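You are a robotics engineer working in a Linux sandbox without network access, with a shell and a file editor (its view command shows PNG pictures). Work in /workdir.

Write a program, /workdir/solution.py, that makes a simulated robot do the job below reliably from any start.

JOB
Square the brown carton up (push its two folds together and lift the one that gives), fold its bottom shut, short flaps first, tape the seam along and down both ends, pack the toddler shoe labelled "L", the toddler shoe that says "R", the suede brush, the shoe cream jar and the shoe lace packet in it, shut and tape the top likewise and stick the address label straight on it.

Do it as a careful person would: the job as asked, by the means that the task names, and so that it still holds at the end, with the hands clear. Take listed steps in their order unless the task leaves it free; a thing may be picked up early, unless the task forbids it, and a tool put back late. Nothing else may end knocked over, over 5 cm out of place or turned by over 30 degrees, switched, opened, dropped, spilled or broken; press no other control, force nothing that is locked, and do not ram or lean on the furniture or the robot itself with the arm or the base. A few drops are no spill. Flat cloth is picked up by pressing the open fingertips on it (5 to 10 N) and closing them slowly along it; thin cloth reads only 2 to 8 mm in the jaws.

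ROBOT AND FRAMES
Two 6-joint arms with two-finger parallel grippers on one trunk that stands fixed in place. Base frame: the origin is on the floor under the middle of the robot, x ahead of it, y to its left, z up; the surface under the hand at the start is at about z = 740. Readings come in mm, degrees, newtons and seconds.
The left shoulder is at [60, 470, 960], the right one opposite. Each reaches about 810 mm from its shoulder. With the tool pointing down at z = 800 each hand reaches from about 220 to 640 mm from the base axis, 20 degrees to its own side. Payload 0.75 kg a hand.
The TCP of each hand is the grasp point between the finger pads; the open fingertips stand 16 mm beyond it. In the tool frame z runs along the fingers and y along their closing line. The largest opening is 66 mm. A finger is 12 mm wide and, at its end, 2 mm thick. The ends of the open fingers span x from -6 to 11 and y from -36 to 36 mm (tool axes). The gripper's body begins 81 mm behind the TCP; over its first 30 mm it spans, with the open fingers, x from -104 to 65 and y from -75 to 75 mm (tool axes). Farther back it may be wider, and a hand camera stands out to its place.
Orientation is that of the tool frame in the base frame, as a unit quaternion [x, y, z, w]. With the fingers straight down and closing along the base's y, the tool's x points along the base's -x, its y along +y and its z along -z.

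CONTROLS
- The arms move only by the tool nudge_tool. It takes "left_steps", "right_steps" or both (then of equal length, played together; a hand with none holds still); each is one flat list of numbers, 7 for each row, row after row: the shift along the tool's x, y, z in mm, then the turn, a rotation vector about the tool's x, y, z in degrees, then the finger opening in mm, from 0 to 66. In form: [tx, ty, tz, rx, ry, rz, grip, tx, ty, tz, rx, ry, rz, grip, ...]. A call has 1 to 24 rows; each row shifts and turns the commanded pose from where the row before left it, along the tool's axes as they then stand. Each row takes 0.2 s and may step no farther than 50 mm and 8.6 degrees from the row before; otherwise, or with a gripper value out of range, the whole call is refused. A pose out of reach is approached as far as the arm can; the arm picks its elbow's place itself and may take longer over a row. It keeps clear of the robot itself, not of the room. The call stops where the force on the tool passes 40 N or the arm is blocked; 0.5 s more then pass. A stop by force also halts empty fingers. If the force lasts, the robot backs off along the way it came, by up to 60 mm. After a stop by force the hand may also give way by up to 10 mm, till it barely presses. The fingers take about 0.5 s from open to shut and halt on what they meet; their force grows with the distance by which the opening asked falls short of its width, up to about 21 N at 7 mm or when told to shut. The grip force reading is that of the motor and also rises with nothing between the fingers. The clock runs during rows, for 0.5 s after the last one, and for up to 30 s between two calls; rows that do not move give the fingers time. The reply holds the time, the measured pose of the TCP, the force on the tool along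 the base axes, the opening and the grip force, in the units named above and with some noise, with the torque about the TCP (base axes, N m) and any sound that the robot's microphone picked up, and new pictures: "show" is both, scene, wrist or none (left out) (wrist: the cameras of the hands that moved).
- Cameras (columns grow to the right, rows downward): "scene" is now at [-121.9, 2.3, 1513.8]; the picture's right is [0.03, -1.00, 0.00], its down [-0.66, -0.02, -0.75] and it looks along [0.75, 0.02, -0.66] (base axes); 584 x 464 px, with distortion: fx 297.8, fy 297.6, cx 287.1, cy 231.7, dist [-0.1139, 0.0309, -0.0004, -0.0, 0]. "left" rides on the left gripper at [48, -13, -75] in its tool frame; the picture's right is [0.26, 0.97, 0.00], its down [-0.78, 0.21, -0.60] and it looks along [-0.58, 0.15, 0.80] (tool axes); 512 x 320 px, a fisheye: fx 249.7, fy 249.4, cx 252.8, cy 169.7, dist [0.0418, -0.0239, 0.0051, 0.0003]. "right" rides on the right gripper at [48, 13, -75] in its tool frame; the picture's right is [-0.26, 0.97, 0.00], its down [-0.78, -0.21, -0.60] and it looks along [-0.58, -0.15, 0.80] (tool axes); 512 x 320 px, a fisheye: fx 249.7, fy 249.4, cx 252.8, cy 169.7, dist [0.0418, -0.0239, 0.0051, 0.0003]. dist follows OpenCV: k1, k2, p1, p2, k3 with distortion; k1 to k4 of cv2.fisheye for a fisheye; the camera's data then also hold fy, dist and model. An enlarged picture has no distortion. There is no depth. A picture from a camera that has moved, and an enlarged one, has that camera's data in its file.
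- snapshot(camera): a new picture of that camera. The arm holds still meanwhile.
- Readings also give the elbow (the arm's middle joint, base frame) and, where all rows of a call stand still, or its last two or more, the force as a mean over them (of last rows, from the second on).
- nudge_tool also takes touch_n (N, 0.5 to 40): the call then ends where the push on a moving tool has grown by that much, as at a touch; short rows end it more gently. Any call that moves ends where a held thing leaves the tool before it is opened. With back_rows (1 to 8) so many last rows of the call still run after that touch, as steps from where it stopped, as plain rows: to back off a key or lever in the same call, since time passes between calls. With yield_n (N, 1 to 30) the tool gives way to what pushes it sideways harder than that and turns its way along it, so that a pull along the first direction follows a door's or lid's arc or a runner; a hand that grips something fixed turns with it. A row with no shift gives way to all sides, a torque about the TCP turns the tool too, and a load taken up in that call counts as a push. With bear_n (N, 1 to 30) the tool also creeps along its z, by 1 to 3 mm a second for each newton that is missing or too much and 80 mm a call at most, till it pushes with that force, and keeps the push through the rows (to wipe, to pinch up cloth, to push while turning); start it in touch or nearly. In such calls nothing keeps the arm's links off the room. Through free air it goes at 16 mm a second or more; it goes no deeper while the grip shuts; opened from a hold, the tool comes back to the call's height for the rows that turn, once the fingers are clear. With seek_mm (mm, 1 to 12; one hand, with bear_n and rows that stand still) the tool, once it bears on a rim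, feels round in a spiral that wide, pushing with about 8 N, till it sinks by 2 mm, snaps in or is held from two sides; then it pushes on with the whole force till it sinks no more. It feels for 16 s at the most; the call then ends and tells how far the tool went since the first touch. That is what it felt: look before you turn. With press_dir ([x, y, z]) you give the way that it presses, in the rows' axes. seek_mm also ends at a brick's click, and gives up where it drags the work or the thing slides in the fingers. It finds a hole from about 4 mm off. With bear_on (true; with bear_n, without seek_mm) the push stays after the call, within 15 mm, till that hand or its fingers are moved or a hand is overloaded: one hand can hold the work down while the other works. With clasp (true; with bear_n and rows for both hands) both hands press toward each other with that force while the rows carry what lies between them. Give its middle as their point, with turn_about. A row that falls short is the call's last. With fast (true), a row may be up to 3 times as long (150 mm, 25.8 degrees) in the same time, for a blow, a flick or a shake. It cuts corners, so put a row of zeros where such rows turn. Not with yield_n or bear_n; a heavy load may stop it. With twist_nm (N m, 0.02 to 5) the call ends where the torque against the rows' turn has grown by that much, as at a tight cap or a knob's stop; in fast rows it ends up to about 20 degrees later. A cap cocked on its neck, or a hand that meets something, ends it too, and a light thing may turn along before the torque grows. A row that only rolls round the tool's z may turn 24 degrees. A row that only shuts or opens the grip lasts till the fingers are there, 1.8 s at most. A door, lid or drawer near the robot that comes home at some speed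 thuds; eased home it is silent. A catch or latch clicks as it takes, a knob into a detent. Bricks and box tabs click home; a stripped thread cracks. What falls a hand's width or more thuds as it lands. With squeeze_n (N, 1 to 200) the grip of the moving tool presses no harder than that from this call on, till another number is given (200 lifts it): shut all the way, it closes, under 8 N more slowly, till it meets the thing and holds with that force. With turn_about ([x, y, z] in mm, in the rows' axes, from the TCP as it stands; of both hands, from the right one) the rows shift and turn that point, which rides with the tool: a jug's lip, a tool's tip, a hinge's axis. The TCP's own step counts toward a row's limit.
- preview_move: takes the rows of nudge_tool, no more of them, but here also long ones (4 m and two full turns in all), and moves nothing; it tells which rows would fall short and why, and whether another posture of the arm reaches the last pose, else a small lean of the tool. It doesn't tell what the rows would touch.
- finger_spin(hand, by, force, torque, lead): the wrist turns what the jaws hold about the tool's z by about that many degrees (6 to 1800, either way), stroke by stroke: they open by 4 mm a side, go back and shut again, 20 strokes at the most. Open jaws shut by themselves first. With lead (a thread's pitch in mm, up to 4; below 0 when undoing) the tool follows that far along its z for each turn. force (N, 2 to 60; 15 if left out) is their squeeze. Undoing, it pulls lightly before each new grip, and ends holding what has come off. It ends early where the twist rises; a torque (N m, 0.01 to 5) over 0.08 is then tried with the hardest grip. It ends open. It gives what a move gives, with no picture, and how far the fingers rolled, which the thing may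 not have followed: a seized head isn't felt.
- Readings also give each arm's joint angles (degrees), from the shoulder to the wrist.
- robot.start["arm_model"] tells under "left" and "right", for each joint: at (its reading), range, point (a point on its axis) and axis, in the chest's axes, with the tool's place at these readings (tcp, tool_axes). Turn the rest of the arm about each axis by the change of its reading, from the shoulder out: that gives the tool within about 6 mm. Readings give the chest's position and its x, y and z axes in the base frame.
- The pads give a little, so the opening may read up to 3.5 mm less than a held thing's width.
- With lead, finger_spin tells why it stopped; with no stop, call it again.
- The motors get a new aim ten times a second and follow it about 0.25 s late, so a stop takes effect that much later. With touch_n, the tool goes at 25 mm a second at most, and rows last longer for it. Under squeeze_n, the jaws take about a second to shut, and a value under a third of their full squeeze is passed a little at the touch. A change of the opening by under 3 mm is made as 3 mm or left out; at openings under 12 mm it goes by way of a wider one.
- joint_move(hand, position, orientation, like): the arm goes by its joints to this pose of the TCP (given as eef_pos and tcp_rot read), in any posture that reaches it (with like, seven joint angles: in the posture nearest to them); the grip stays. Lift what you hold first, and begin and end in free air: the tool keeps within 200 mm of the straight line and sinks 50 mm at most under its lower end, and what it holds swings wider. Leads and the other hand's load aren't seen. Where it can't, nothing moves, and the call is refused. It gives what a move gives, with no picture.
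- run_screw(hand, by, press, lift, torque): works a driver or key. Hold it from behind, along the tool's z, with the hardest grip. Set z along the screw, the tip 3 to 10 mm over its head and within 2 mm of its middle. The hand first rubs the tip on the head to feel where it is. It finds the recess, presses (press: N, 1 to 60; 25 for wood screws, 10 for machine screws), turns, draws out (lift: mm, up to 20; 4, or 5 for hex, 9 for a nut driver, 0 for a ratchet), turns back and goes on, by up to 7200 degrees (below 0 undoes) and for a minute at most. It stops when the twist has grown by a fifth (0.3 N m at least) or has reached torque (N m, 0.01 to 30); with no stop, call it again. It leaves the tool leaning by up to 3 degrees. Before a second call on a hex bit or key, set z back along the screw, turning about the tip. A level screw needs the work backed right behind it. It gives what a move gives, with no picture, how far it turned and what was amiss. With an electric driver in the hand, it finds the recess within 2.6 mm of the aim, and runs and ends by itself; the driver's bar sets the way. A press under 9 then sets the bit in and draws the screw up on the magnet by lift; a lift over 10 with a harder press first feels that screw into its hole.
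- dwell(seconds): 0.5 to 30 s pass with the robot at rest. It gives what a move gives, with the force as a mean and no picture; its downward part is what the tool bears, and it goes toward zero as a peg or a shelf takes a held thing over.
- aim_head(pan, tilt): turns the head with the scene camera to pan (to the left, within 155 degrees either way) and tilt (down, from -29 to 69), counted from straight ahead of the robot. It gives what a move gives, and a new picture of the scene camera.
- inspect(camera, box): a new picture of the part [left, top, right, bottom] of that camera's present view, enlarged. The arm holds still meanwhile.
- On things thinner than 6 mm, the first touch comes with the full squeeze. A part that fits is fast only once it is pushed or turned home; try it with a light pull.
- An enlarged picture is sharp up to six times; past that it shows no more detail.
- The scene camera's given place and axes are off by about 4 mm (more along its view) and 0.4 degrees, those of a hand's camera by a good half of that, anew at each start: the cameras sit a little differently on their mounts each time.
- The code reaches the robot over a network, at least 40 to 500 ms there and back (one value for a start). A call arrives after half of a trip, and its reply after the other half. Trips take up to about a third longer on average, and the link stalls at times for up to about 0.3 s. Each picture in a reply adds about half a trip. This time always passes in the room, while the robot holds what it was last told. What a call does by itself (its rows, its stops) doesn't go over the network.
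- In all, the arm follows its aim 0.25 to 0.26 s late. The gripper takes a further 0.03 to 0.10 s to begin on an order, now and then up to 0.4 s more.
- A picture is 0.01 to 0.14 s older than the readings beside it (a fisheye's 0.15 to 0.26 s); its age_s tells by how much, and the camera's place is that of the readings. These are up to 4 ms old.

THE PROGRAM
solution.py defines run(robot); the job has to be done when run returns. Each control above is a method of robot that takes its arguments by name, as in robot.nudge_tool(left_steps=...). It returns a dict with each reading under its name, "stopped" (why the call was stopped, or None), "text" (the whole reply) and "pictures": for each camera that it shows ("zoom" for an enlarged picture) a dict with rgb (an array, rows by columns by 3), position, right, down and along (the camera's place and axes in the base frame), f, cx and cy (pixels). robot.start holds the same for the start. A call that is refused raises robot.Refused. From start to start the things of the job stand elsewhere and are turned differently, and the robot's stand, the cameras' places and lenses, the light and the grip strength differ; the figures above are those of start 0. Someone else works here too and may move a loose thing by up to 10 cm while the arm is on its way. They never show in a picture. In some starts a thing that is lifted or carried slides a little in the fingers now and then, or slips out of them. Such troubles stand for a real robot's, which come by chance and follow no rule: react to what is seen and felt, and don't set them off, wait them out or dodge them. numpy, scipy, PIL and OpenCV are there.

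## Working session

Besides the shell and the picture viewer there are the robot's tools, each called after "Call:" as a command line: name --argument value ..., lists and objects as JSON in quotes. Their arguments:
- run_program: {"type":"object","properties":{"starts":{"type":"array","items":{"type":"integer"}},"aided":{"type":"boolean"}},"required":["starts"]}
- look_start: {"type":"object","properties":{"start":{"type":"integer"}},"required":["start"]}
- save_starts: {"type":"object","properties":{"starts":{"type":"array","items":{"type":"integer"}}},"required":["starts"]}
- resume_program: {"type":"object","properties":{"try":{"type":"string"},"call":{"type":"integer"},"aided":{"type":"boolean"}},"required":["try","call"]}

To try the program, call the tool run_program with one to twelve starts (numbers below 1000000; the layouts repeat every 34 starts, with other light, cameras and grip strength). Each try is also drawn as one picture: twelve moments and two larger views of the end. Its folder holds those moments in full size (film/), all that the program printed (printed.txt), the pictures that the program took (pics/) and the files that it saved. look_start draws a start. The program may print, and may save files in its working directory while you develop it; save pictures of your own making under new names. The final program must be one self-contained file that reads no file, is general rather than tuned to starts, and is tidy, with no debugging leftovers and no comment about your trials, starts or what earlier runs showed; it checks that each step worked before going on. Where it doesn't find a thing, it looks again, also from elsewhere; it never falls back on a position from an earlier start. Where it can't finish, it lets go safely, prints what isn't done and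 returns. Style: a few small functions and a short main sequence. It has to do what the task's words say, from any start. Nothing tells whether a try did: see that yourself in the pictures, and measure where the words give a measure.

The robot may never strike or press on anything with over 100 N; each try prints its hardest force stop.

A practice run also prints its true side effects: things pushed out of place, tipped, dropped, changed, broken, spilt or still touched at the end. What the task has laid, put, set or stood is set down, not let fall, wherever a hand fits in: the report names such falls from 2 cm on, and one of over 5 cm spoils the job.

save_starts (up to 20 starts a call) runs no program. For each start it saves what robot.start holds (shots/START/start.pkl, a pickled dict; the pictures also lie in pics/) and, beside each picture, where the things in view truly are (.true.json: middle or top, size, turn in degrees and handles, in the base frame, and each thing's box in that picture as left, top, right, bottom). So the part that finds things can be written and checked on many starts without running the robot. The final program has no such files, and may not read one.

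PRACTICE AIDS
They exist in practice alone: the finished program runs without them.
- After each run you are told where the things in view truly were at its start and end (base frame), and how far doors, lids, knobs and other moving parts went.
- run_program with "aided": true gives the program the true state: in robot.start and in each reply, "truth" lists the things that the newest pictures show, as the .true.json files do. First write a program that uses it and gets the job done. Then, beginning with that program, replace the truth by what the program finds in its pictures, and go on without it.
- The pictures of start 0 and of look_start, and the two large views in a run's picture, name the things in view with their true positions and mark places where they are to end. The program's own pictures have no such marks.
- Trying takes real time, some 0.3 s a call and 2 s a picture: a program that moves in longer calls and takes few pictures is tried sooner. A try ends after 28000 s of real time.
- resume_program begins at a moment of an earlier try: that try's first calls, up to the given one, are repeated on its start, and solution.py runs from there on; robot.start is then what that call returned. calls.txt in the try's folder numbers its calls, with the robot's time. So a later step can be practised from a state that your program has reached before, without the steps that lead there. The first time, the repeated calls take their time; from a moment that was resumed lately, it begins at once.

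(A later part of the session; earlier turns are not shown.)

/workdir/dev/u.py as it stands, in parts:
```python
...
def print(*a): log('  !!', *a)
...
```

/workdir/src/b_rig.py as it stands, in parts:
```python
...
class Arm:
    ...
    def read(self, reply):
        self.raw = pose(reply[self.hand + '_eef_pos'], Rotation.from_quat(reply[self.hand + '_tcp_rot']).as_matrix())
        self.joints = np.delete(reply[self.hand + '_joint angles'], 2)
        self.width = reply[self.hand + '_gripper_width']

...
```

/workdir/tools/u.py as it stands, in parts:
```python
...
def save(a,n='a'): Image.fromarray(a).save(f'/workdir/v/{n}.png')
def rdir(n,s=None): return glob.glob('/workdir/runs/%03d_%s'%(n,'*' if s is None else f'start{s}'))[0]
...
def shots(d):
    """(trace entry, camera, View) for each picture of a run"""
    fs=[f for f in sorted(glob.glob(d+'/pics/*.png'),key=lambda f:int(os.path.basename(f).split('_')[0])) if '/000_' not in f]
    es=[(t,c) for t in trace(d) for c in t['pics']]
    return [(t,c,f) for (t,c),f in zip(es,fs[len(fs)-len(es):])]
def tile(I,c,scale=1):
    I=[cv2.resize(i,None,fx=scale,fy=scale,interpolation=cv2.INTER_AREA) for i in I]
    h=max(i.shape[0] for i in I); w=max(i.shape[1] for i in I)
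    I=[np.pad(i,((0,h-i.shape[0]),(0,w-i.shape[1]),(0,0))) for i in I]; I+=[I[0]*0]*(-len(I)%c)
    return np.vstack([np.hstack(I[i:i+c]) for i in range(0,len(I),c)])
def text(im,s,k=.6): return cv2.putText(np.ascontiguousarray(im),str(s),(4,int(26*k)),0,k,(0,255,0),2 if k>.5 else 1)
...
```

Call:
run_program --starts '[2068,2064]' --aided true

```text
start 2068: the program ran to its end; ended at 196 s after 122 calls; force stops 0; side effects: none; picture: runs/119_start2068/film.png
truly, at the start (base frame, mm): toddler shoe middle [440.0, 502.0, 762.0], turned -11.0 degrees; brown carton inside top [427.0, 227.0, 828.0], turned -98.0 degrees; toddler shoe middle [339.0, 399.0, 762.0], turned 8.0 degrees; suede brush middle [439.0, 605.0, 754.0], turned 167.0 degrees; shoe cream jar middle [322.0, 572.0, 759.0], turned -20.0 degrees; shoe lace packet middle [555.0, 435.0, 751.0], turned 75.0 degrees; address label middle [524.0, -363.0, 815.0], turned -122.0 degrees; brown carton back bottom flap middle [355.0, 66.0, 752.0], turned to 0.0 degrees (shut 90.0, open 0.0); brown carton back wall middle [448.0, 53.0, 752.0], turned to 178.0 degrees (shut 90.0, open 0.0); brown carton front bottom flap middle [378.0, 234.0, 742.0], turned to 0.0 degrees (shut 90.0, open 0.0); brown carton left bottom flap middle [387.0, 268.0, 749.0], turned to 0.0 degrees (shut 90.0, open 0.0); brown carton back top flap middle [541.0, 40.0, 752.0], turned to 0.0 degrees (shut 90.0, open 0.0); brown carton left wall middle [476.0, 256.0, 749.0], turned to 2.0 degrees (shut 90.0, open 0.0); red tape gun middle [474.0, -173.0, 769.0], turned -8.0 degrees; brown carton front top flap middle [564.0, 208.0, 742.0], turned to 0.0 degrees (shut 90.0, open 0.0); brown carton left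 top flap middle [565.0, 244.0, 749.0], turned to 0.0 degrees (shut 90.0, open 0.0)
truly, at the end (base frame, mm): brown carton middle [328.0, -87.0, 876.0], turned -27.0 degrees; toddler shoe middle [440.0, 502.0, 762.0], turned -11.0 degrees; brown carton inside top [367.0, -10.0, 921.0], turned -27.0 degrees; toddler shoe middle [339.0, 399.0, 762.0], turned 8.0 degrees; suede brush middle [439.0, 605.0, 754.0], turned 167.0 degrees; shoe cream jar middle [322.0, 572.0, 759.0], turned -20.0 degrees; shoe lace packet middle [555.0, 435.0, 751.0], turned 75.0 degrees; address label middle [524.0, -363.0, 815.0], turned -122.0 degrees; brown carton back bottom flap middle [418.0, 62.0, 970.0], turned to -1.2 degrees (shut 90.0, open 0.0); brown carton left bottom flap middle [293.0, 26.0, 951.0], turned to 50.1 degrees (shut 90.0, open 0.0); brown carton back wall middle [417.0, 61.0, 876.0], turned to 93.9 degrees (shut 90.0, open 0.0); brown carton left wall middle [264.0, 43.0, 876.0], turned to 86.1 degrees (shut 90.0, open 0.0); brown carton right bottom flap middle [453.0, -52.0, 951.0], turned to 49.4 degrees (shut 90.0, open 0.0); brown carton front bottom flap middle [327.0, -88.0, 970.0], turned to -1.5 degrees (shut 90.0, open 0.0); brown carton back top flap middle [418.0, 62.0, 783.0], turned to -0.3 degrees (shut 90.0, open 0.0); brown carton right wall middle [481.0, -69.0, 876.0], turned to 86.1 degrees (shut 90.0, open 0.0)
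truly, parts that move: brown carton back bottom flap turns from 90 (shut) to 0 (open) degrees: 0 at the start, -2.5 to 0.4 on the way, -1.2 at the end; brown carton back wall turns from 90 (shut) to 0 (open) degrees: 178 at the start, 83.8 to 178 on the way, 93.9 at the end; brown carton front bottom flap turns from 90 (shut) to 0 (open) degrees: 0 at the start, -1.8 to 0.4 on the way, -1.5 at the end; brown carton left bottom flap turns from 90 (shut) to 0 (open) degrees: 0 at the start, 0 to 94 on the way, 50.1 at the end; brown carton back top flap turns from 90 (shut) to 0 (open) degrees: 0 at the start, -0.3 to 0.1 on the way, -0.3 at the end; brown carton left wall turns from 90 (shut) to 0 (open) degrees: 2 at the start, 2 to 96.2 on the way, 86.1 at the end; brown carton front top flap turns from 90 (shut) to 0 (open) degrees: 0 at the start, 0 to 0.4 on the way, 0.4 at the end; brown carton left top flap turns from 90 (shut) to 0 (open) degrees: 0 at the start, 0 to 0 on the way, 0 at the end

start 2064: the program ran to its end; ended at 232 s after 143 calls; force stops 0; side effects: none; picture: runs/119_start2064/film.png
truly, at the start (base frame, mm): brown carton middle [409.0, 71.0, 742.0], turned -98.0 degrees; toddler shoe middle [394.0, 438.0, 762.0], turned 9.0 degrees; brown carton inside top [365.0, 77.0, 828.0], turned -98.0 degrees; toddler shoe middle [393.0, 271.0, 762.0], turned -8.0 degrees; suede brush middle [624.0, 123.0, 754.0], turned 85.0 degrees; shoe cream jar middle [644.0, 299.0, 759.0], turned 54.0 degrees; shoe lace packet middle [512.0, 348.0, 751.0], turned -65.0 degrees; address label middle [567.0, -492.0, 815.0], turned -66.0 degrees; brown carton back bottom flap middle [292.0, -84.0, 752.0], turned to 0.0 degrees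 (shut 90.0, open 0.0); brown carton back wall middle [385.0, -97.0, 752.0], turned to 178.0 degrees (shut 90.0, open 0.0); brown carton front bottom flap middle [316.0, 84.0, 742.0], turned to 0.0 degrees (shut 90.0, open 0.0); brown carton left bottom flap middle [325.0, 119.0, 749.0], turned to 0.0 degrees (shut 90.0, open 0.0); brown carton left wall middle [414.0, 106.0, 749.0], turned to 2.0 degrees (shut 90.0, open 0.0); brown carton back top flap middle [478.0, -110.0, 752.0], turned to 0.0 degrees (shut 90.0, open 0.0); brown carton left top flap middle [503.0, 93.0, 749.0], turned to 0.0 degrees (shut 90.0, open 0.0); brown carton front top flap middle [502.0, 58.0, 742.0], turned to 0.0 degrees (shut 90.0, open 0.0)
truly, at the end (base frame, mm): brown carton middle [424.0, 55.0, 742.0], turned -82.0 degrees; toddler shoe middle [394.0, 438.0, 762.0], turned 9.0 degrees; brown carton inside top [379.0, 49.0, 828.0], turned -82.0 degrees; toddler shoe middle [393.0, 271.0, 762.0], turned -8.0 degrees; suede brush middle [624.0, 123.0, 754.0], turned 85.0 degrees; shoe cream jar middle [644.0, 299.0, 759.0], turned 54.0 degrees; shoe lace packet middle [512.0, 348.0, 751.0], turned -65.0 degrees; address label middle [567.0, -492.0, 815.0], turned -66.0 degrees; label feeder middle [591.0, -481.0, 777.0], turned -66.0 degrees; red tape gun middle [500.0, -281.0, 769.0], turned -10.0 degrees
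truly, parts that move: brown carton back bottom flap turns from 90 (shut) to 0 (open) degrees: 0 at the start, 0 to 0 on the way, 0 at the end; brown carton back wall turns from 90 (shut) to 0 (open) degrees: 178 at the start, 178 to 178 on the way, 178 at the end; brown carton front bottom flap turns from 90 (shut) to 0 (open) degrees: 0 at the start, 0 to 0.1 on the way, 0 at the end; brown carton left bottom flap turns from 90 (shut) to 0 (open) degrees: 0 at the start, 0 to 0 on the way, 0 at the end; brown carton left wall turns from 90 (shut) to 0 (open) degrees: 2 at the start, 2 to 2 on the way, 2 at the end; brown carton back top flap turns from 90 (shut) to 0 (open) degrees: 0 at the start, 0 to 0 on the way, -0 at the end; brown carton left top flap turns from 90 (shut) to 0 (open) degrees: 0 at the start, 0 to 0 on the way, 0 at the end; brown carton front top flap turns from 90 (shut) to 0 (open) degrees: 0 at the start, 0 to 0 on the way, 0 at the end
```

```bash
cd /workdir && cut -c1-170 runs/119_start2068/log.txt | tail -28; echo; cut -c1-170 runs/119_start2064/log.txt | tail -42; cat tools/tv.py
```

```text
   ~ 
  !n ['shift_gun'] gun (474 -222 -7) moved 50 err [ 1.4 -7.3 -1.1]
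   n ['look_closely'] gun (475 -214 -6) moved 7 err [1.2 0.7 0.4]
== room call 49 t 74.1 real 74 cpu 4
   > slide_flat (471 221 -8) (430 161 -5)
   f ['slide_flat', 'unmoved'] a 0.77 (471 221 -8) moved 0 err [-0.   0.5 -0. ]
  !f ['square_up', 'look_at_carton'] a 0.87 (432 166 -5) moved 66 err [-0.3  0.7  0. ]
   f ['lift_fold', 'unmoved'] a 0.91 (432 166 -5) moved 0 err [-0.3  0.7  0. ]
  !f ['lift_fold', 'opened'] a 0.85 (435 176 -5) moved 2 err [-0.1 72.8 -0.3] [0 0 0 0] sh -61.5
     T square Kb=0 Kw=90 Lb=0 Lw=90 Rb=0 Rw=90 [436, 176, 742] y-94 t0 inside[391, 179, 828] y-94 tNone
== square call 72 t 113.5 real 119 cpu 8
   f ['true_up', 'look_at_carton'] a 0.93 (436 175 -4) moved 9 err [ 0.3  0.6 -0. ] [0 0 0 0] sh -0.4
   f ['confirm_flaps', 'confirm'] a 0.84 (441 174 -6) moved 5 err [ 1.6  0.6 -0.1] [0 0 0 0] sh -1.5
   f ['confirm_flaps', 'confirm'] a 0.89 (441 174 -6) moved 5 err [ 1.5  0.7 -0.1] [ 0 42  0  0] sh -1.5
== near call 81 t 129.5 real 141 cpu 9
   f ['true_up', 'look_at_carton'] a 0.84 (440 171 -6) moved 2 err [ 0.3  0.3 -0.2] [ 0 42  0  0] sh -3.1
   f ['true_up', 'look_at_carton'] a 0.85 (441 177 -6) moved 6 err [ 0.5  0.5 -0.2] [ 0 42  0  0] sh 0.9
   f ['confirm_flaps', 'confirm'] a 0.85 (442 179 -6) moved 1 err [ 1.1  0.6 -0.3] [ 0 42  0  0] sh 1.9
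   f ['confirm_flaps', 'confirm'] a 0.87 (442 178 -6) moved 1 err [ 0.8  0.3 -0.1] [ 0 42  0 42] sh 1.8
     T far Kb=-1 Kw=94 Lb=50 Lw=86 Rb=50 Rw=86 [439, 181, 742] y-96 t0 inside[396, 185, 829] y-96 tNone
== far call 101 t 162.0 real 183 cpu 11
   f ['stand_bottom_up', 'look_at_carton'] a 0.88 (440 175 -6) moved 3 err [ 1.9  0.5 -0. ] [ 0 42  0 42] sh -3.7
   f ['stand_up', 'unmoved'] a 0.88 (440 175 -6) moved 0 err [ 2.3  0.3 -0.1] [ 0 42  0 42] sh -3.6
  !f ['upend', 'confirm'] a 0.15 (413 131 -1) moved 51 err [233.4  26.6 -63.7] [ 0 42  0 42] sh -2.6
   f ['upend', 'confirm'] a 0.76 (370 -12 63) moved 5 err [-0.8  3.7 -0. ] [ 0 42  0 42] sh -4.8
     T stand Fb=-2 Kb=-1 Kw=94 Lb=50 Lw=86 Rb=49 Rw=86 [328, -87, 876] y-27 t90 inside[367, -10, 921] y-27 tNone
== stand call 122 t 195.7 real 224 cpu 15
== end call 122 t 195.7 real 224 cpu 15

  !f ['_run_code', 'survey'] a 0.86 (414 70 -8) moved 35 err [ 6.   0.1 -0.1]
   f ['survey', 'look_at_carton'] a 0.89 (414 69 -8) moved 1 err [ 5.6 -0.9 -0.2]
   f ['survey', 'unmoved'] a 0.90 (410 71 -8) moved 0 err [ 1.1  1.1 -0.4]
   n ['take_stock'] shoe (395 272 -6) new err [2.1 1.9 1.9]
   n ['take_stock'] other shoe (399 438 5) new err [ 5.8 -0.4 -3.9]
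   n ['take_stock'] brush (628 122 82) new err [-0.3 -4.2 -3.1]
   n ['take_stock'] jar (651 299 -10) new err [ 5.  -5.2 -0. ]
   n ['take_stock'] packet (516 348 113) new err [ 1.3  4.2 -2.5]
  !n ['take_stock'] gun (477 -270 -13) new err [-21.    1.8   0.4]
   n ['take_stock'] label (565 -492 23) new err [-1.4 -0.4 -1. ]
== survey call 35 t 53.0 real 54 cpu 4
  !n ['look_closely'] gun (497 -275 -13) moved 20 err [-0.9  1.5  0.2]
== room call 37 t 56.5 real 58 cpu 4
   > slide_flat (410 71 -8) (415 71 10)
   f ['slide_flat', 'unmoved'] a 0.81 (410 72 -8) moved 0 err [ 1.1  1.2 -0.4]
   f ['square_up', 'look_at_carton'] a 0.85 (416 74 9) moved 6 err [ 1.5  1.  -0.5]
   f ['lift_fold', 'unmoved'] a 0.91 (416 74 8) moved 0 err [ 1.7  0.8 -0.5]
  !f ['lift_fold', 'opened'] a 0.59 (397 50 8) moved 37 err [-21.5  70.8  -0.7] [0 0 0 0] sh -73.0
  !! Trouble while trying to square the carton up: the folds do not give
   f ['_run_code', 'look_at_carton'] a 0.92 (418 64 8) moved 9 err [ 1.7  0.3 -0.7]
   f ['lift_fold', 'unmoved'] a 0.90 (418 64 8) moved 0 err [ 1.7  0.3 -0.7]
  !f ['lift_fold', 'opened'] a 0.63 (401 40 7) moved 36 err [-20.   69.8  -0.5] [0 0 0 0] sh -74.3
  !! Trouble while trying to square the carton up: the folds do not give
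   f ['_run_code', 'look_at_carton'] a 0.91 (421 55 8) moved 9 err [ 1.2  0.1 -0. ]
   > slide_flat (421 55 8) (415 75 10)
   f ['slide_flat', 'unmoved'] a 0.81 (421 55 8) moved 0 err [ 1.1  0.  -0. ]
  !f ['square_up', 'look_at_carton'] a 0.85 (419 72 9) moved 17 err [ 1.   0.1 -0.4]
   f ['lift_fold', 'unmoved'] a 0.91 (420 72 9) moved 0 err [ 1.1  0.2 -0.4]
  !f ['lift_fold', 'opened'] a 0.63 (402 48 8) moved 36 err [-20.7  69.6  -1.1] [0 0 0 0] sh -74.2
  !! Trouble while trying to square the carton up: the folds do not give
   f ['_run_code', 'look_at_carton'] a 0.92 (422 63 8) moved 8 err [ 2.1  0.5 -0.8]
   f ['lift_fold', 'unmoved'] a 0.90 (422 63 8) moved 0 err [ 2.1  0.5 -0.8]
  !f ['lift_fold', 'opened'] a 0.59 (403 48 7) moved 30 err [-19.1  69.9  -1.6] [0 0 0 0] sh -73.8
  !! Trouble while trying to square the carton up: the folds do not give
   f ['_run_code', 'look_at_carton'] a 0.92 (422 64 8) moved 0 err [ 2.1  0.8 -0.8]
   f ['lift_fold', 'unmoved'] a 0.90 (422 64 8) moved 0 err [ 2.   0.8 -0.8]
  !f ['lift_fold', 'opened'] a 0.63 (405 40 7) moved 35 err [-20.2  69.4  -0.6] [0 0 0 0] sh -74.3
  !! Trouble while trying to square the carton up: the folds do not give
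GAVE UP square
== end call 143 t 231.6 real 245 cpu 23
"""tv.py run start from to: calls with each moved hand's offset from its aim (calibrated-free), joint deviation and the truth"""
exec(open('/workdir/tools/u.py').read())
d=rdir(int(sys.argv[1]),sys.argv[2]); T=trace(d); a,b=map(int,sys.argv[3:5]); last=None
def fl(tr):
    o=[]
    for t in tr:
        if 'carton' in t['name'] and 'inside' not in t['name']:
            n=t['name'][13:].replace(' flap','').replace('back','K').replace('front','F').replace('left','L').replace('right','R').replace(' bottom','b').replace(' top','t').replace(' wall','w')
            if 'now' not in t: o.append('%s y%.0f t%s'%([int(x) for x in t['centre']],t['yaw'],t['tilt']))
            elif abs(t['now'])>=1 and n not in('Kw','Rw'): o.append('%s=%.0f'%(n,t['now']))
    return ' '.join(sorted(o))
for e in T:
    if a<=e['n']<=b:
        s='%d %s %s'%(e['n'],e['name'][:5],'/'.join(x for x in e['at'] if x not in('move','dev_main') and not x.startswith('st_'))[-22:]); r=e['r']
        for h,side in SIDE.items():
            if h+'_eef_pos' in r and (last is None or e['n']==a or size(e['q'][h]-last['q'][h])>1e-6 or r['stopped']):
                q=np.delete(r[h+'_joint angles'],2); off=(arm_frames(side,q)[-1]-arm_frames(side,e['q'][h])[-1])[:3,3]
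                s+=' |%s %s off %s F %s q3 %d q5 %d'%(h[0],e['aim'][h][:3,3].astype(int),off.round().astype(int),np.round(r[h+'_contact_force']).astype(int),q[2],q[4])
        print(s.replace('[ ','[').replace('  ',' ').replace('  ',' '),fl(r.get('truth',[])) if e['pics'] else '',r.get('heard') or '',(r.get('stopped') or '')[:90])
    last=e
```

```bash
cd /workdir; python3 tools/tv.py 119 2064 50 75
```

```text
50 nudge re_up/lift_fold/settle |l [386 207 769] off [-2 2 -3] F [-5 3 2] q3 118 q5 24 |r [448 -206 778] off [-1 -1 -4] F [4 1 1] q3 95 q5 46   
51 nudge pt/square_up/lift_fold |l [386 207 751] off [-2 1 4] F [-16 13 22] q3 118 q5 24 |r [448 -206 760] off [2 2 6] F [-1 1 9] q3 95 q5 44   
52 nudge pt/square_up/lift_fold |l [386 207 755] off [-1 0 0] F [1 -1 -3] q3 118 q5 23   
53 nudge up/lift_fold/meet_fold |r [443 -172 774] off [-1 0 0] F [-8 -6 1] q3 91 q5 46   
54 nudge pt/square_up/lift_fold |l [386 203 757] off [1 -2 4] F [4 -2 1] q3 117 q5 23 |r [434 -154 855] off [0 0 2] F [8 6 -2] q3 100 q5 41   
55 inspe carton_view/dev_f/zoom Lw=2 [417, 64, 742] y-81 t0  
56 nudge pt/square_up/lift_fold |l [385 210 754] off [3 -2 4] F [2 0 1] q3 118 q5 23 |r [446 -193 772] off [0 2 0] F [-8 -4 2] q3 93 q5 46   
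57 nudge attempt/withdraw |l [385 227 830] off [0 -1 1] F [6 -3 -4] q3 120 q5 32   
58 nudge attempt/withdraw |l [385 227 880] off [0 0 0] F [0 -1 -4] q3 118 q5 39   
59 joint withdraw/park/go/swing |l [297 490 1075] off [-1 -1 2] F [1 -1 -4] q3 116 q5 83   
60 nudge attempt/withdraw |r [449 -205 845] off [0 1 0] F [-1 0 -4] q3 92 q5 56   
61 nudge attempt/withdraw |r [449 -205 895] off [-1 0 0] F [-1 0 -5] q3 89 q5 63   
62 joint withdraw/park/go/swing |r [297 -489 1075] off [-1 0 3] F [6 0 3] q3 114 q5 85   
63 inspe carton_view/dev_f/zoom [417, 64, 742] y-81 t0  
64 joint _up/lift_fold/go/swing |l [388 198 834] off [1 0 0] F [-2 2 4] q3 115 q5 32   
65 joint _up/lift_fold/go/swing |r [449 -216 853] off [0 -1 -1] F [-7 -4 1] q3 93 q5 56   
66 inspe carton_view/dev_f/zoom Lw=2 [417, 64, 742] y-81 t0  
67 nudge pt/square_up/lift_fold |l [388 198 769] off [0 0 0] F [2 -1 2] q3 116 q5 24 |r [449 -216 778] off [0 0 0] F [2 1 3] q3 95 q5 47   
68 nudge pt/square_up/lift_fold |l [388 198 751] off [-1 1 4] F [-10 11 21] q3 116 q5 23 |r [449 -216 760] off [4 5 10] F [0 2 17] q3 95 q5 45   
69 nudge pt/square_up/lift_fold |l [388 198 755] off [-1 1 0] F [-2 1 -2] q3 116 q5 23   
70 nudge up/lift_fold/meet_fold |r [444 -181 775] off [1 -1 0] F [-8 -5 2] q3 92 q5 47   
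71 nudge pt/square_up/lift_fold |l [389 193 757] off [1 -2 4] F [4 -3 0] q3 116 q5 23 |r [436 -164 856] off [1 0 1] F [9 4 -2] q3 101 q5 41   
72 inspe carton_view/dev_f/zoom Lw=2 [420, 55, 742] y-82 t0  
73 nudge pt/square_up/lift_fold |l [388 201 754] off [3 -1 5] F [2 -2 1] q3 116 q5 23 |r [447 -203 772] off [0 2 1] F [-9 -4 2] q3 94 q5 46   
74 nudge attempt/withdraw |l [387 218 831] off [1 -1 0] F [6 -4 -4] q3 118 q5 32   
75 nudge attempt/withdraw |l [387 218 881] off [2 1 1] F [-1 2 -5] q3 116 q5 39   
```

```bash
cd /workdir && cat /tmp/mf.py; cat tools/u.py; cat src/d_cal.py
```

```text
exec(open('/workdir/tools/u.py').read())
for run in sys.argv[1:]:
  for d in rdirs(int(run)):
    T=trace(d); rg=None; o=[]
    for i,e in enumerate(T):
        if 'rig' in e: rg=e['rig']
        def tcp(e,h):
            z,s,m,j,w=rg[1][h]; r=e['r']; q=np.delete(r[h+'_joint angles'],2); sd=SIDE[h]
            return shifted(arm_frames(sd,q+z)[-1],s)@inv(arm_frames(sd,q)[-1])@pose(r[h+'_eef_pos'],Rotation.from_quat(r[h+'_tcp_rot']).as_matrix())
        tip=lambda e,h:at(tcp(e,h),(0,-30 if h=='right' else 0,16))
        if 'meet_fold' in e['at'] and 'meet_fold' not in T[i-1]['at']: o.append('| land L%.1f R%.1f:'%(tip(T[i-2],'left')[2]-TABLE,tip(T[i-2],'right')[2]-TABLE))
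        if 'meet_fold' in e['at']: o.append('%.1f'%(tip(e,'right')[2]-TABLE))
        if e.get('tag')=='carton_view' and 'opened' in e['at'] or 'opened' in e['at']:
            tr={t['name']:t for t in e['r'].get('truth',[])}; o.append('-> %s'%tr.get('brown carton left wall',{}).get('now'))
    print(os.path.basename(d)[9:],*o)
"""helpers for the src/ generation"""
import sys,json,pickle,glob,os,time
from PIL import Image
exec(compile(''.join(open(p).read() for p in sorted(glob.glob('/workdir/src/*.py'))),'src','exec'))
np.set_printoptions(precision=1,suppress=True,linewidth=200)
def load(path):
    path=path.replace('.png','').replace('.json','')
    d=json.load(open(path+'.json')); d['rgb']=np.array(Image.open(path+'.png').convert('RGB'))
    return View(d)
def save(a,n='a'): Image.fromarray(a).save(f'/workdir/v/{n}.png')
def rdir(n,s=None): return glob.glob('/workdir/runs/%03d_%s'%(n,'*' if s is None else f'start{s}'))[0]
def rdirs(n): return sorted(glob.glob('/workdir/runs/%03d_*'%n),key=lambda d:int(d.split('start')[1]))
def trace(d): return pickle.load(open(d+'/trace.pkl','rb'))
def shots(d):
    """(trace entry, camera, View) for each picture of a run"""
    fs=[f for f in sorted(glob.glob(d+'/pics/*.png'),key=lambda f:int(os.path.basename(f).split('_')[0])) if '/000_' not in f]
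    es=[(t,c) for t in trace(d) for c in t['pics']]
    return [(t,c,f) for (t,c),f in zip(es,fs[len(fs)-len(es):])]
def tile(I,c,scale=1):
    I=[cv2.resize(i,None,fx=scale,fy=scale,interpolation=cv2.INTER_AREA) for i in I]
    h=max(i.shape[0] for i in I); w=max(i.shape[1] for i in I)
    I=[np.pad(i,((0,h-i.shape[0]),(0,w-i.shape[1]),(0,0))) for i in I]; I+=[I[0]*0]*(-len(I)%c)
    return np.vstack([np.hstack(I[i:i+c]) for i in range(0,len(I),c)])
def text(im,s,k=.6): return cv2.putText(np.ascontiguousarray(im),str(s),(4,int(26*k)),0,k,(0,255,0),2 if k>.5 else 1)
def things(s):
    out={}
    for c in ('scene','left','right'):
        for t in json.load(open(f'/workdir/shots/{s}/pics/000_{c}.true.json'))['things']:
            n=t['name']
            if n=='toddler shoe' and n in out and out[n]['centre']!=t['centre']: n='toddler shoe2'
            out.setdefault(n,t)
    return out


# ---------------------------------------------------------------- the flat carton, and what it tells of arms and cameras

def lens(side):
    """The hand camera in the tool frame."""
    return move_by(48, -13 * side, -75) @ turn(UP, 90 - 15 * side) @ turn(AHEAD, -36.7)


def hide_fingers(view, side, width):
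    tool = view.pose @ inv(lens(side))
    for s in (1, -1):
        ends = [((x * 9, s * (width / 2 + y * 5 - 3), 19), (x * 24, s * (width / 2 + y * 45 - 3), -75))
                for x in (-1, 1) for y in (0, 1)]
        view.hide(at(tool, np.vstack([np.linspace(tip, root, 12) for tip, root in ends])))


def flat_box(flat):
    return box(flat, (-137, -290, 0), (137, 120, 14))


def flat_edges():
    """Points on the upper flaps' edges of the flat carton, the way out at each, and which of them belong to its outline."""
    rows = []
    for s in (1, -1):
        rows += [(s * 136.9, y, s, 0, 1) for y in np.linspace(-280, -60, 12)]
        rows += [(s * x, y, 0, out, outline) for x in np.linspace(60, 120, 5)
                 for y, out, outline in ((-287.1, -1, 1), (117.5, 1, 1), (-52.8, 1, 0), (-47.2, -1, 0))]
    rows += [(129.5, y, 1, 0, 2) for y in np.linspace(-40, 110, 8)] + [(-129.5, y, -1, 0, 2) for y in np.linspace(-40, 110, 8)]
    x, y, dx, dy, outline = np.transpose(rows)
    return np.c_[x, y, np.interp(y, (-50, 120), (13.7, 7.7))], np.c_[dx, dy, 0 * x], outline


def match_flat(view, flat, reach):
    points, out, outline = flat_edges()
    outer = at(flat, points + out), at(flat, points + np.cross(UP, out))
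    clear = at(flat, points)[:, 0] > (215 if view.fisheye else 255)
    if reach > 6:
        pixels, normal, found = find_edges(view, cardness(view, 0.3), at(flat, points), outer, reach, 0.25)
        return pixels, normal, found & clear & (outline > 0)
    light = cv2.GaussianBlur(view.rgb[..., 0] / 255, (0, 0), 0.6)
    pixels, normal, found = find_edges(view, light, at(flat, points), outer, reach, 0.07)
    return pixels, normal, found & clear & (outline < 2)


def calibrate(rig, flat, shots):
    """Fits the joints' zeros, the cameras' mounts and the flat carton's pose to pictures of it: (arm or None, joints, view)."""
    spread = np.r_[np.tile(np.r_[[0.5] * 3, [2.5] * 3, [1.5] * 6, [0.2] * 3], 2), 3, 3, 4, [0.3] * 3, 30, 30, 5]
    mount = lambda x: pose(x[:3], from_rotvec(x[3:]))
    home, points = vec(10, 0, 105, 0, 75, 0), flat_edges()[0]

    def apply(z):
        x = z * spread
        for arm, y in zip(rig.arms.values(), (x[:15], x[15:30])):
            arm.zero, arm.mount = y[:6], mount(y[9:])
            arm.shift = y[6:9] + (arm_frames(arm.side, home)[-1] - arm_frames(arm.side, home + y[:6])[-1])[:3, 3]
        rig.head_mount = mount(x[30:36])
        for arm, joints, view in shots:
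            view.pose = arm.error(joints) @ view.given @ arm.mount if arm else view.given @ rig.head_mount
        return flat @ move_by(*x[36:38]) @ turn(UP, x[38])

    def residual(z):
        placed = at(apply(z), points)
        return np.concatenate([misfit(view, placed, e) for (_, _, view), e in zip(shots, edges)])

    z = np.zeros(len(spread))
    for reach in (45, 25, 12, 5, 3, 2):
        edges = [match_flat(view, apply(z), reach) for _, _, view in shots]
        z = improve(residual, z, reach / 3)
    expect(np.median(abs(residual(z))) < 0.8, 'the pictures of the flat carton do not agree')
    return apply(z)


def peering(side, target, far, hand):
    """The hand, turned as it is, at the place from which its camera sees the target that far off, above the fingers."""
    return shifted(hand, target - at(hand @ lens(side), (0, -0.2 * far, far)))


def looking(side, target, far, az, el, roll):
    return peering(side, target, far, point((0, 0, 0), bearing(target - shoulder(side)) + az * side, el, roll * side))


class Flat:
    """Where the carton lies while it is flat: its frame is the middle of its front wall."""

    def __init__(self, place, agreement=1):
        self.place, self.agreement = place, agreement

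    @property
    def frame(self):
        return self.place @ move_by(0, -85, 10)

    def boxes(self):
        return [flat_box(self.place)]

    solid = boxes

    def find(self, view, reach):
        """The flat carton as the view shows it, within reach of where it was."""
        x, y = self.place[:2, 3]
        outline, window = [prism(oblong(272, 405, 0, -85), 12)], (x - reach, x + reach, y - reach, y + reach)
        agreement, guess = likely_places(view, cardness(view, 0.3), outline, window, range(-39, 46, 3), 5)[0]
        placed, z = lambda z: guess @ move_by(*z[:2] * 20) @ turn(UP, z[2] * 5), np.zeros(3)
        for reach in (12, 8, 5, 3):
            edges = match_flat(view, placed(z), reach)
            z = improve(lambda z: misfit(view, at(placed(z), flat_edges()[0]), edges), z, reach / 3)
        return Flat(placed(z), agreement)


def survey_flat(rig, flat):
    """Looks at the flat carton with all three cameras, from wrist postures that differ widely."""
    shots = [(None, None, rig.zoom(at(flat, (0, -85, 10)), 240))]
    for hand, side in SIDE.items():
        for az, el, roll in ((0, 88, 0), (-30, 70, 70), (10, 52, 140), (30, 70, -70), (-10, 52, -140)):
            poses = (looking(side, at(flat, (0, y * side - 85, 12)), 240, az, el - lower, roll)
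                     for y in (40, 90, 140) for lower in (0, 12, 24))
            for t in list(filter(lambda t: room(side, [t]) > 8 and t[2, 3] > 855, poses))[:1]:
                rig.go(hand, [t])
                shots.append((rig.arms[hand], rig.arms[hand].joints, rig.snap(hand)))
        rig.park(hand)
    return calibrate(rig, flat, shots)
```

```bash
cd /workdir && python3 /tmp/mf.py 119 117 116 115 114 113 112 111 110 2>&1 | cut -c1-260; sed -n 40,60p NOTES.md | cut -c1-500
```

```text
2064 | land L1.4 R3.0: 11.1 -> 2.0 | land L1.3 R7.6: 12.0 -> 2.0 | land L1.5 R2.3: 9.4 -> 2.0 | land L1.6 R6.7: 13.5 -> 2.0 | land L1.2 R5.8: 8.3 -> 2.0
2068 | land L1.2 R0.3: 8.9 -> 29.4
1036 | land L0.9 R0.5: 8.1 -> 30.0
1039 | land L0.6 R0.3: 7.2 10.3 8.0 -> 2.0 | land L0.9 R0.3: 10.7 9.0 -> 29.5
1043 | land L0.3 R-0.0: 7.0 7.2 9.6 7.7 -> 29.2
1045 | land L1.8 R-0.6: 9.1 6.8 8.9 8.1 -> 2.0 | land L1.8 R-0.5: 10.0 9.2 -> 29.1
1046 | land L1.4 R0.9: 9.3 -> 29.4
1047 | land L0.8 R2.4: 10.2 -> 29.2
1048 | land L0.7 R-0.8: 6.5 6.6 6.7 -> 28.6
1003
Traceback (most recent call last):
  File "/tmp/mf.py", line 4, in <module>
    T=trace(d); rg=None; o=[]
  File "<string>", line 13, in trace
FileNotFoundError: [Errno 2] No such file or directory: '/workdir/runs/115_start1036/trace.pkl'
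```

```bash
cd /workdir && python3 tools/tv.py 119 2068 60 70; python3 tools/tv.py 117 1039 44 72 | grep -v "withdraw\|swing"; python3 tools/tv.py 119 2064 96 106;  python3 tools/tv.py 119 2064 128 136; cat tools/sh.py
```

```text
60 joint _up/lift_fold/go/swing |l [434 303 834] off [-1 0 0] F [0 0 3] q3 110 q5 48 |r [398 -113 853] off [1 0 1] F [8 6 -3] q3 92 q5 48   
61 inspe carton_view/dev_f/zoom Lw=2 [433, 166, 742] y-95 t0  
62 nudge pt/square_up/lift_fold |l [434 303 769] off [1 1 1] F [1 0 3] q3 111 q5 40 |r [398 -113 778] off [1 -2 -1] F [2 2 3] q3 95 q5 37   
63 nudge re_up/lift_fold/settle   
64 nudge re_up/lift_fold/settle   
65 nudge pt/square_up/lift_fold |l [434 303 751] off [-1 1 4] F [-10 4 18] q3 111 q5 38 |r [398 -113 760] off [-1 -1 3] F [-6 -8 8] q3 94 q5 36   
66 nudge pt/square_up/lift_fold |l [434 303 755] off [-1 0 0] F [6 -1 0] q3 111 q5 38   
67 nudge up/lift_fold/meet_fold |r [401 -79 772] off [2 -6 -1] F [-8 -13 3] q3 87 q5 41   
68 nudge pt/square_up/lift_fold |l [432 298 756] off [3 7 0] F [4 6 -4] q3 111 q5 38 |r [397 -61 854] off [4 -6 0] F [7 2 -2] q3 95 q5 32   
69 inspe carton_view/dev_f/zoom Lw=29 [436, 178, 743] y-95 t1  
70 nudge pt/square_up/lift_fold |l [434 308 783] off [-2 1 -2] F [-3 1 1] q3 112 q5 51 |r [404 75 931] off [3 -1 12] F [-4 -11 6] q3 59 q5 45   
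44 nudge re_up/lift_fold/settle |l [444 123 769] off [-1 0 -3] F [-7 4 2] q3 87 q5 44 |r [371 -288 778] off [0 0 -2] F [1 1 4] q3 126 q5 26   
45 nudge pt/square_up/lift_fold |l [444 123 751] off [-1 -1 3] F [-9 6 9] q3 87 q5 43 |r [371 -288 760] off [-1 0 3] F [-5 -5 20] q3 126 q5 24   
46 nudge pt/square_up/lift_fold |l [444 123 754] off [-1 -2 1] F [-2 2 -1] q3 87 q5 43   
47 nudge up/lift_fold/meet_fold |r [377 -254 772] off [0 -4 -2] F [-7 -8 2] q3 122 q5 26   
48 nudge up/lift_fold/meet_fold |r [377 -254 773] off [1 -5 0] F [-9 -12 8] q3 121 q5 26   
49 nudge up/lift_fold/meet_fold |r [377 -254 772] off [1 -5 -1] F [-10 -12 8] q3 122 q5 26   
50 nudge pt/square_up/lift_fold |l [441 117 756] off [3 -3 3] F [4 -3 -3] q3 86 q5 43 |r [376 -237 853] off [0 -1 1] F [7 4 -4] q3 127 q5 22   
51 inspe carton_view/dev_f/zoom Lw=2 [429, -26, 742] y-97 t0  
52 nudge pt/square_up/lift_fold |l [444 126 754] off [2 -2 3] F [4 -2 -3] q3 87 q5 43 |r [374 -275 772] off [2 2 2] F [-6 -2 2] q3 124 q5 26   
59 inspe carton_view/dev_f/zoom [429, -26, 742] y-97 t0  
62 inspe carton_view/dev_f/zoom Lw=2 [429, -26, 742] y-97 t0  
63 nudge re_up/dev_g/slide_flat |l [439 68 781] off [-1 0 -1] F [2 0 2] q3 75 q5 49 |r [393 -292 781] off [-1 0 0] F [2 1 4] q3 122 q5 25   
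64 nudge ev_g/slide_flat/settle   
65 nudge ev_g/slide_flat/settle   
66 nudge re_up/dev_g/slide_flat |l [395 81 761] off [4 -1 7] F [8 -6 -2] q3 87 q5 41 |r [394 -285 764] off [4 0 4] F [-3 -5 6] q3 121 q5 24   
67 nudge re_up/dev_g/slide_flat |l [398 79 856] off [0 -1 0] F [1 0 -5] q3 84 q5 53 |r [397 -284 856] off [0 1 -1] F [-1 0 -5] q3 118 q5 39   
68 inspe carton_view/dev_f/zoom Lw=2 [404, -16, 742] y-91 t0  
71 inspe carton_view/dev_f/zoom Lw=2 [404, -16, 742] y-91 t0  
72 nudge pt/square_up/lift_fold |l [396 118 769] off [-1 1 0] F [-1 0 3] q3 101 q5 33 |r [390 -300 778] off [1 -1 0] F [2 1 3] q3 121 q5 32   
96 nudge up/lift_fold/meet_fold |l [389 205 755] off [0 1 1] F [1 0 -4] q3 117 q5 23 |r [447 -174 773] off [0 -1 -1] F [-7 -6 2] q3 90 q5 47   
97 nudge pt/square_up/lift_fold |l [389 201 758] off [2 -2 5] F [3 -1 -1] q3 116 q5 23 |r [438 -156 854] off [1 1 2] F [8 5 -2] q3 99 q5 41   
98 inspe carton_view/dev_f/zoom Lw=2 [421, 64, 742] y-81 t0  
99 nudge pt/square_up/lift_fold |l [389 208 754] off [3 -3 6] F [2 -2 1] q3 117 q5 23 |r [450 -195 772] off [-1 1 0] F [-8 -4 3] q3 93 q5 47   
100 nudge attempt/withdraw |l [388 224 832] off [0 -1 1] F [6 -4 -3] q3 119 q5 32   
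101 nudge attempt/withdraw |l [388 224 882] off [0 0 1] F [-1 1 -5] q3 117 q5 39   
102 joint withdraw/park/go/swing |l [297 490 1075] off [-1 -1 2] F [1 -1 -3] q3 116 q5 83   
103 nudge attempt/withdraw |r [452 -207 845] off [0 1 0] F [-2 0 -4] q3 92 q5 56   
104 nudge attempt/withdraw |r [452 -207 895] off [1 0 1] F [-2 0 -4] q3 89 q5 63   
105 joint withdraw/park/go/swing |r [297 -489 1075] off [-1 1 2] F [6 0 4] q3 114 q5 85   
106 inspe carton_view/dev_f/zoom [421, 63, 742] y-81 t0  
128 inspe carton_view/dev_f/zoom Lw=2 [421, 63, 742] y-81 t0  
129 nudge pt/square_up/lift_fold |l [393 197 769] off [-1 1 0] F [1 0 2] q3 115 q5 25 |r [453 -217 778] off [0 0 0] F [3 1 4] q3 95 q5 47   
130 nudge pt/square_up/lift_fold |l [393 197 751] off [-2 1 3] F [-13 13 23] q3 115 q5 24 |r [453 -217 760] off [1 3 8] F [-5 -2 16] q3 95 q5 45   
131 nudge pt/square_up/lift_fold |l [393 197 755] off [-2 1 0] F [1 0 -1] q3 115 q5 24   
132 nudge up/lift_fold/meet_fold |r [448 -182 772] off [0 -1 -2] F [-8 -5 2] q3 91 q5 47   
133 nudge pt/square_up/lift_fold |l [393 193 757] off [1 -1 4] F [4 -3 -1] q3 115 q5 23 |r [440 -164 853] off [1 -1 1] F [8 3 -4] q3 100 q5 41   
134 inspe carton_view/dev_f/zoom Lw=2 [424, 56, 742] y-82 t0  
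135 nudge pt/square_up/lift_fold |l [393 200 754] off [3 -1 4] F [2 -2 0] q3 115 q5 23 |r [451 -204 772] off [-1 0 0] F [-9 -4 2] q3 94 q5 46   
136 nudge attempt/withdraw |l [393 217 830] off [0 -1 1] F [6 -3 -4] q3 117 q5 32   
"""sh.py run start n1 n2 ...: tiles the pictures of those calls (or all with a tag)"""
exec(open('/workdir/tools/u.py').read())
d=rdir(int(sys.argv[1]),sys.argv[2]); want=sys.argv[3:]; I=[]
for e,c,f in shots(d):
    if str(e['n']) in want or e.get('tag') in want:
        im=np.array(Image.open(f).convert('RGB')); k=min(1,520/im.shape[1]); im=cv2.resize(im,None,fx=k,fy=k,interpolation=cv2.INTER_AREA)
        I.append(text(im,f"{e['n']} {e.get('tag')}"))
save(tile(I,min(3,len(I)))); print(len(I))
```

```bash
cd /workdir && cat > /tmp/p.py <<'E'
exec(open('/workdir/tools/u.py').read())
I=[]
for run,st,ns in ((119,2064,(55,98,134)),(119,2068,(69,))):
    for e,c,f in shots(rdir(run,st)):
        if e['n'] in ns:
            im=np.array(Image.open(f).convert('RGB')); print(im.shape); h=im.shape[0]
            I.append(text(cv2.resize(im[h//6:h*5//6],None,fx=700/im.shape[1],fy=700/im.shape[1]),f"{st} {e['n']}"))
save(tile(I,2))
E
python3 /tmp/p.py
```

```text
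(462, 584, 3)
(462, 584, 3)
(462, 584, 3)
(462, 584, 3)
```

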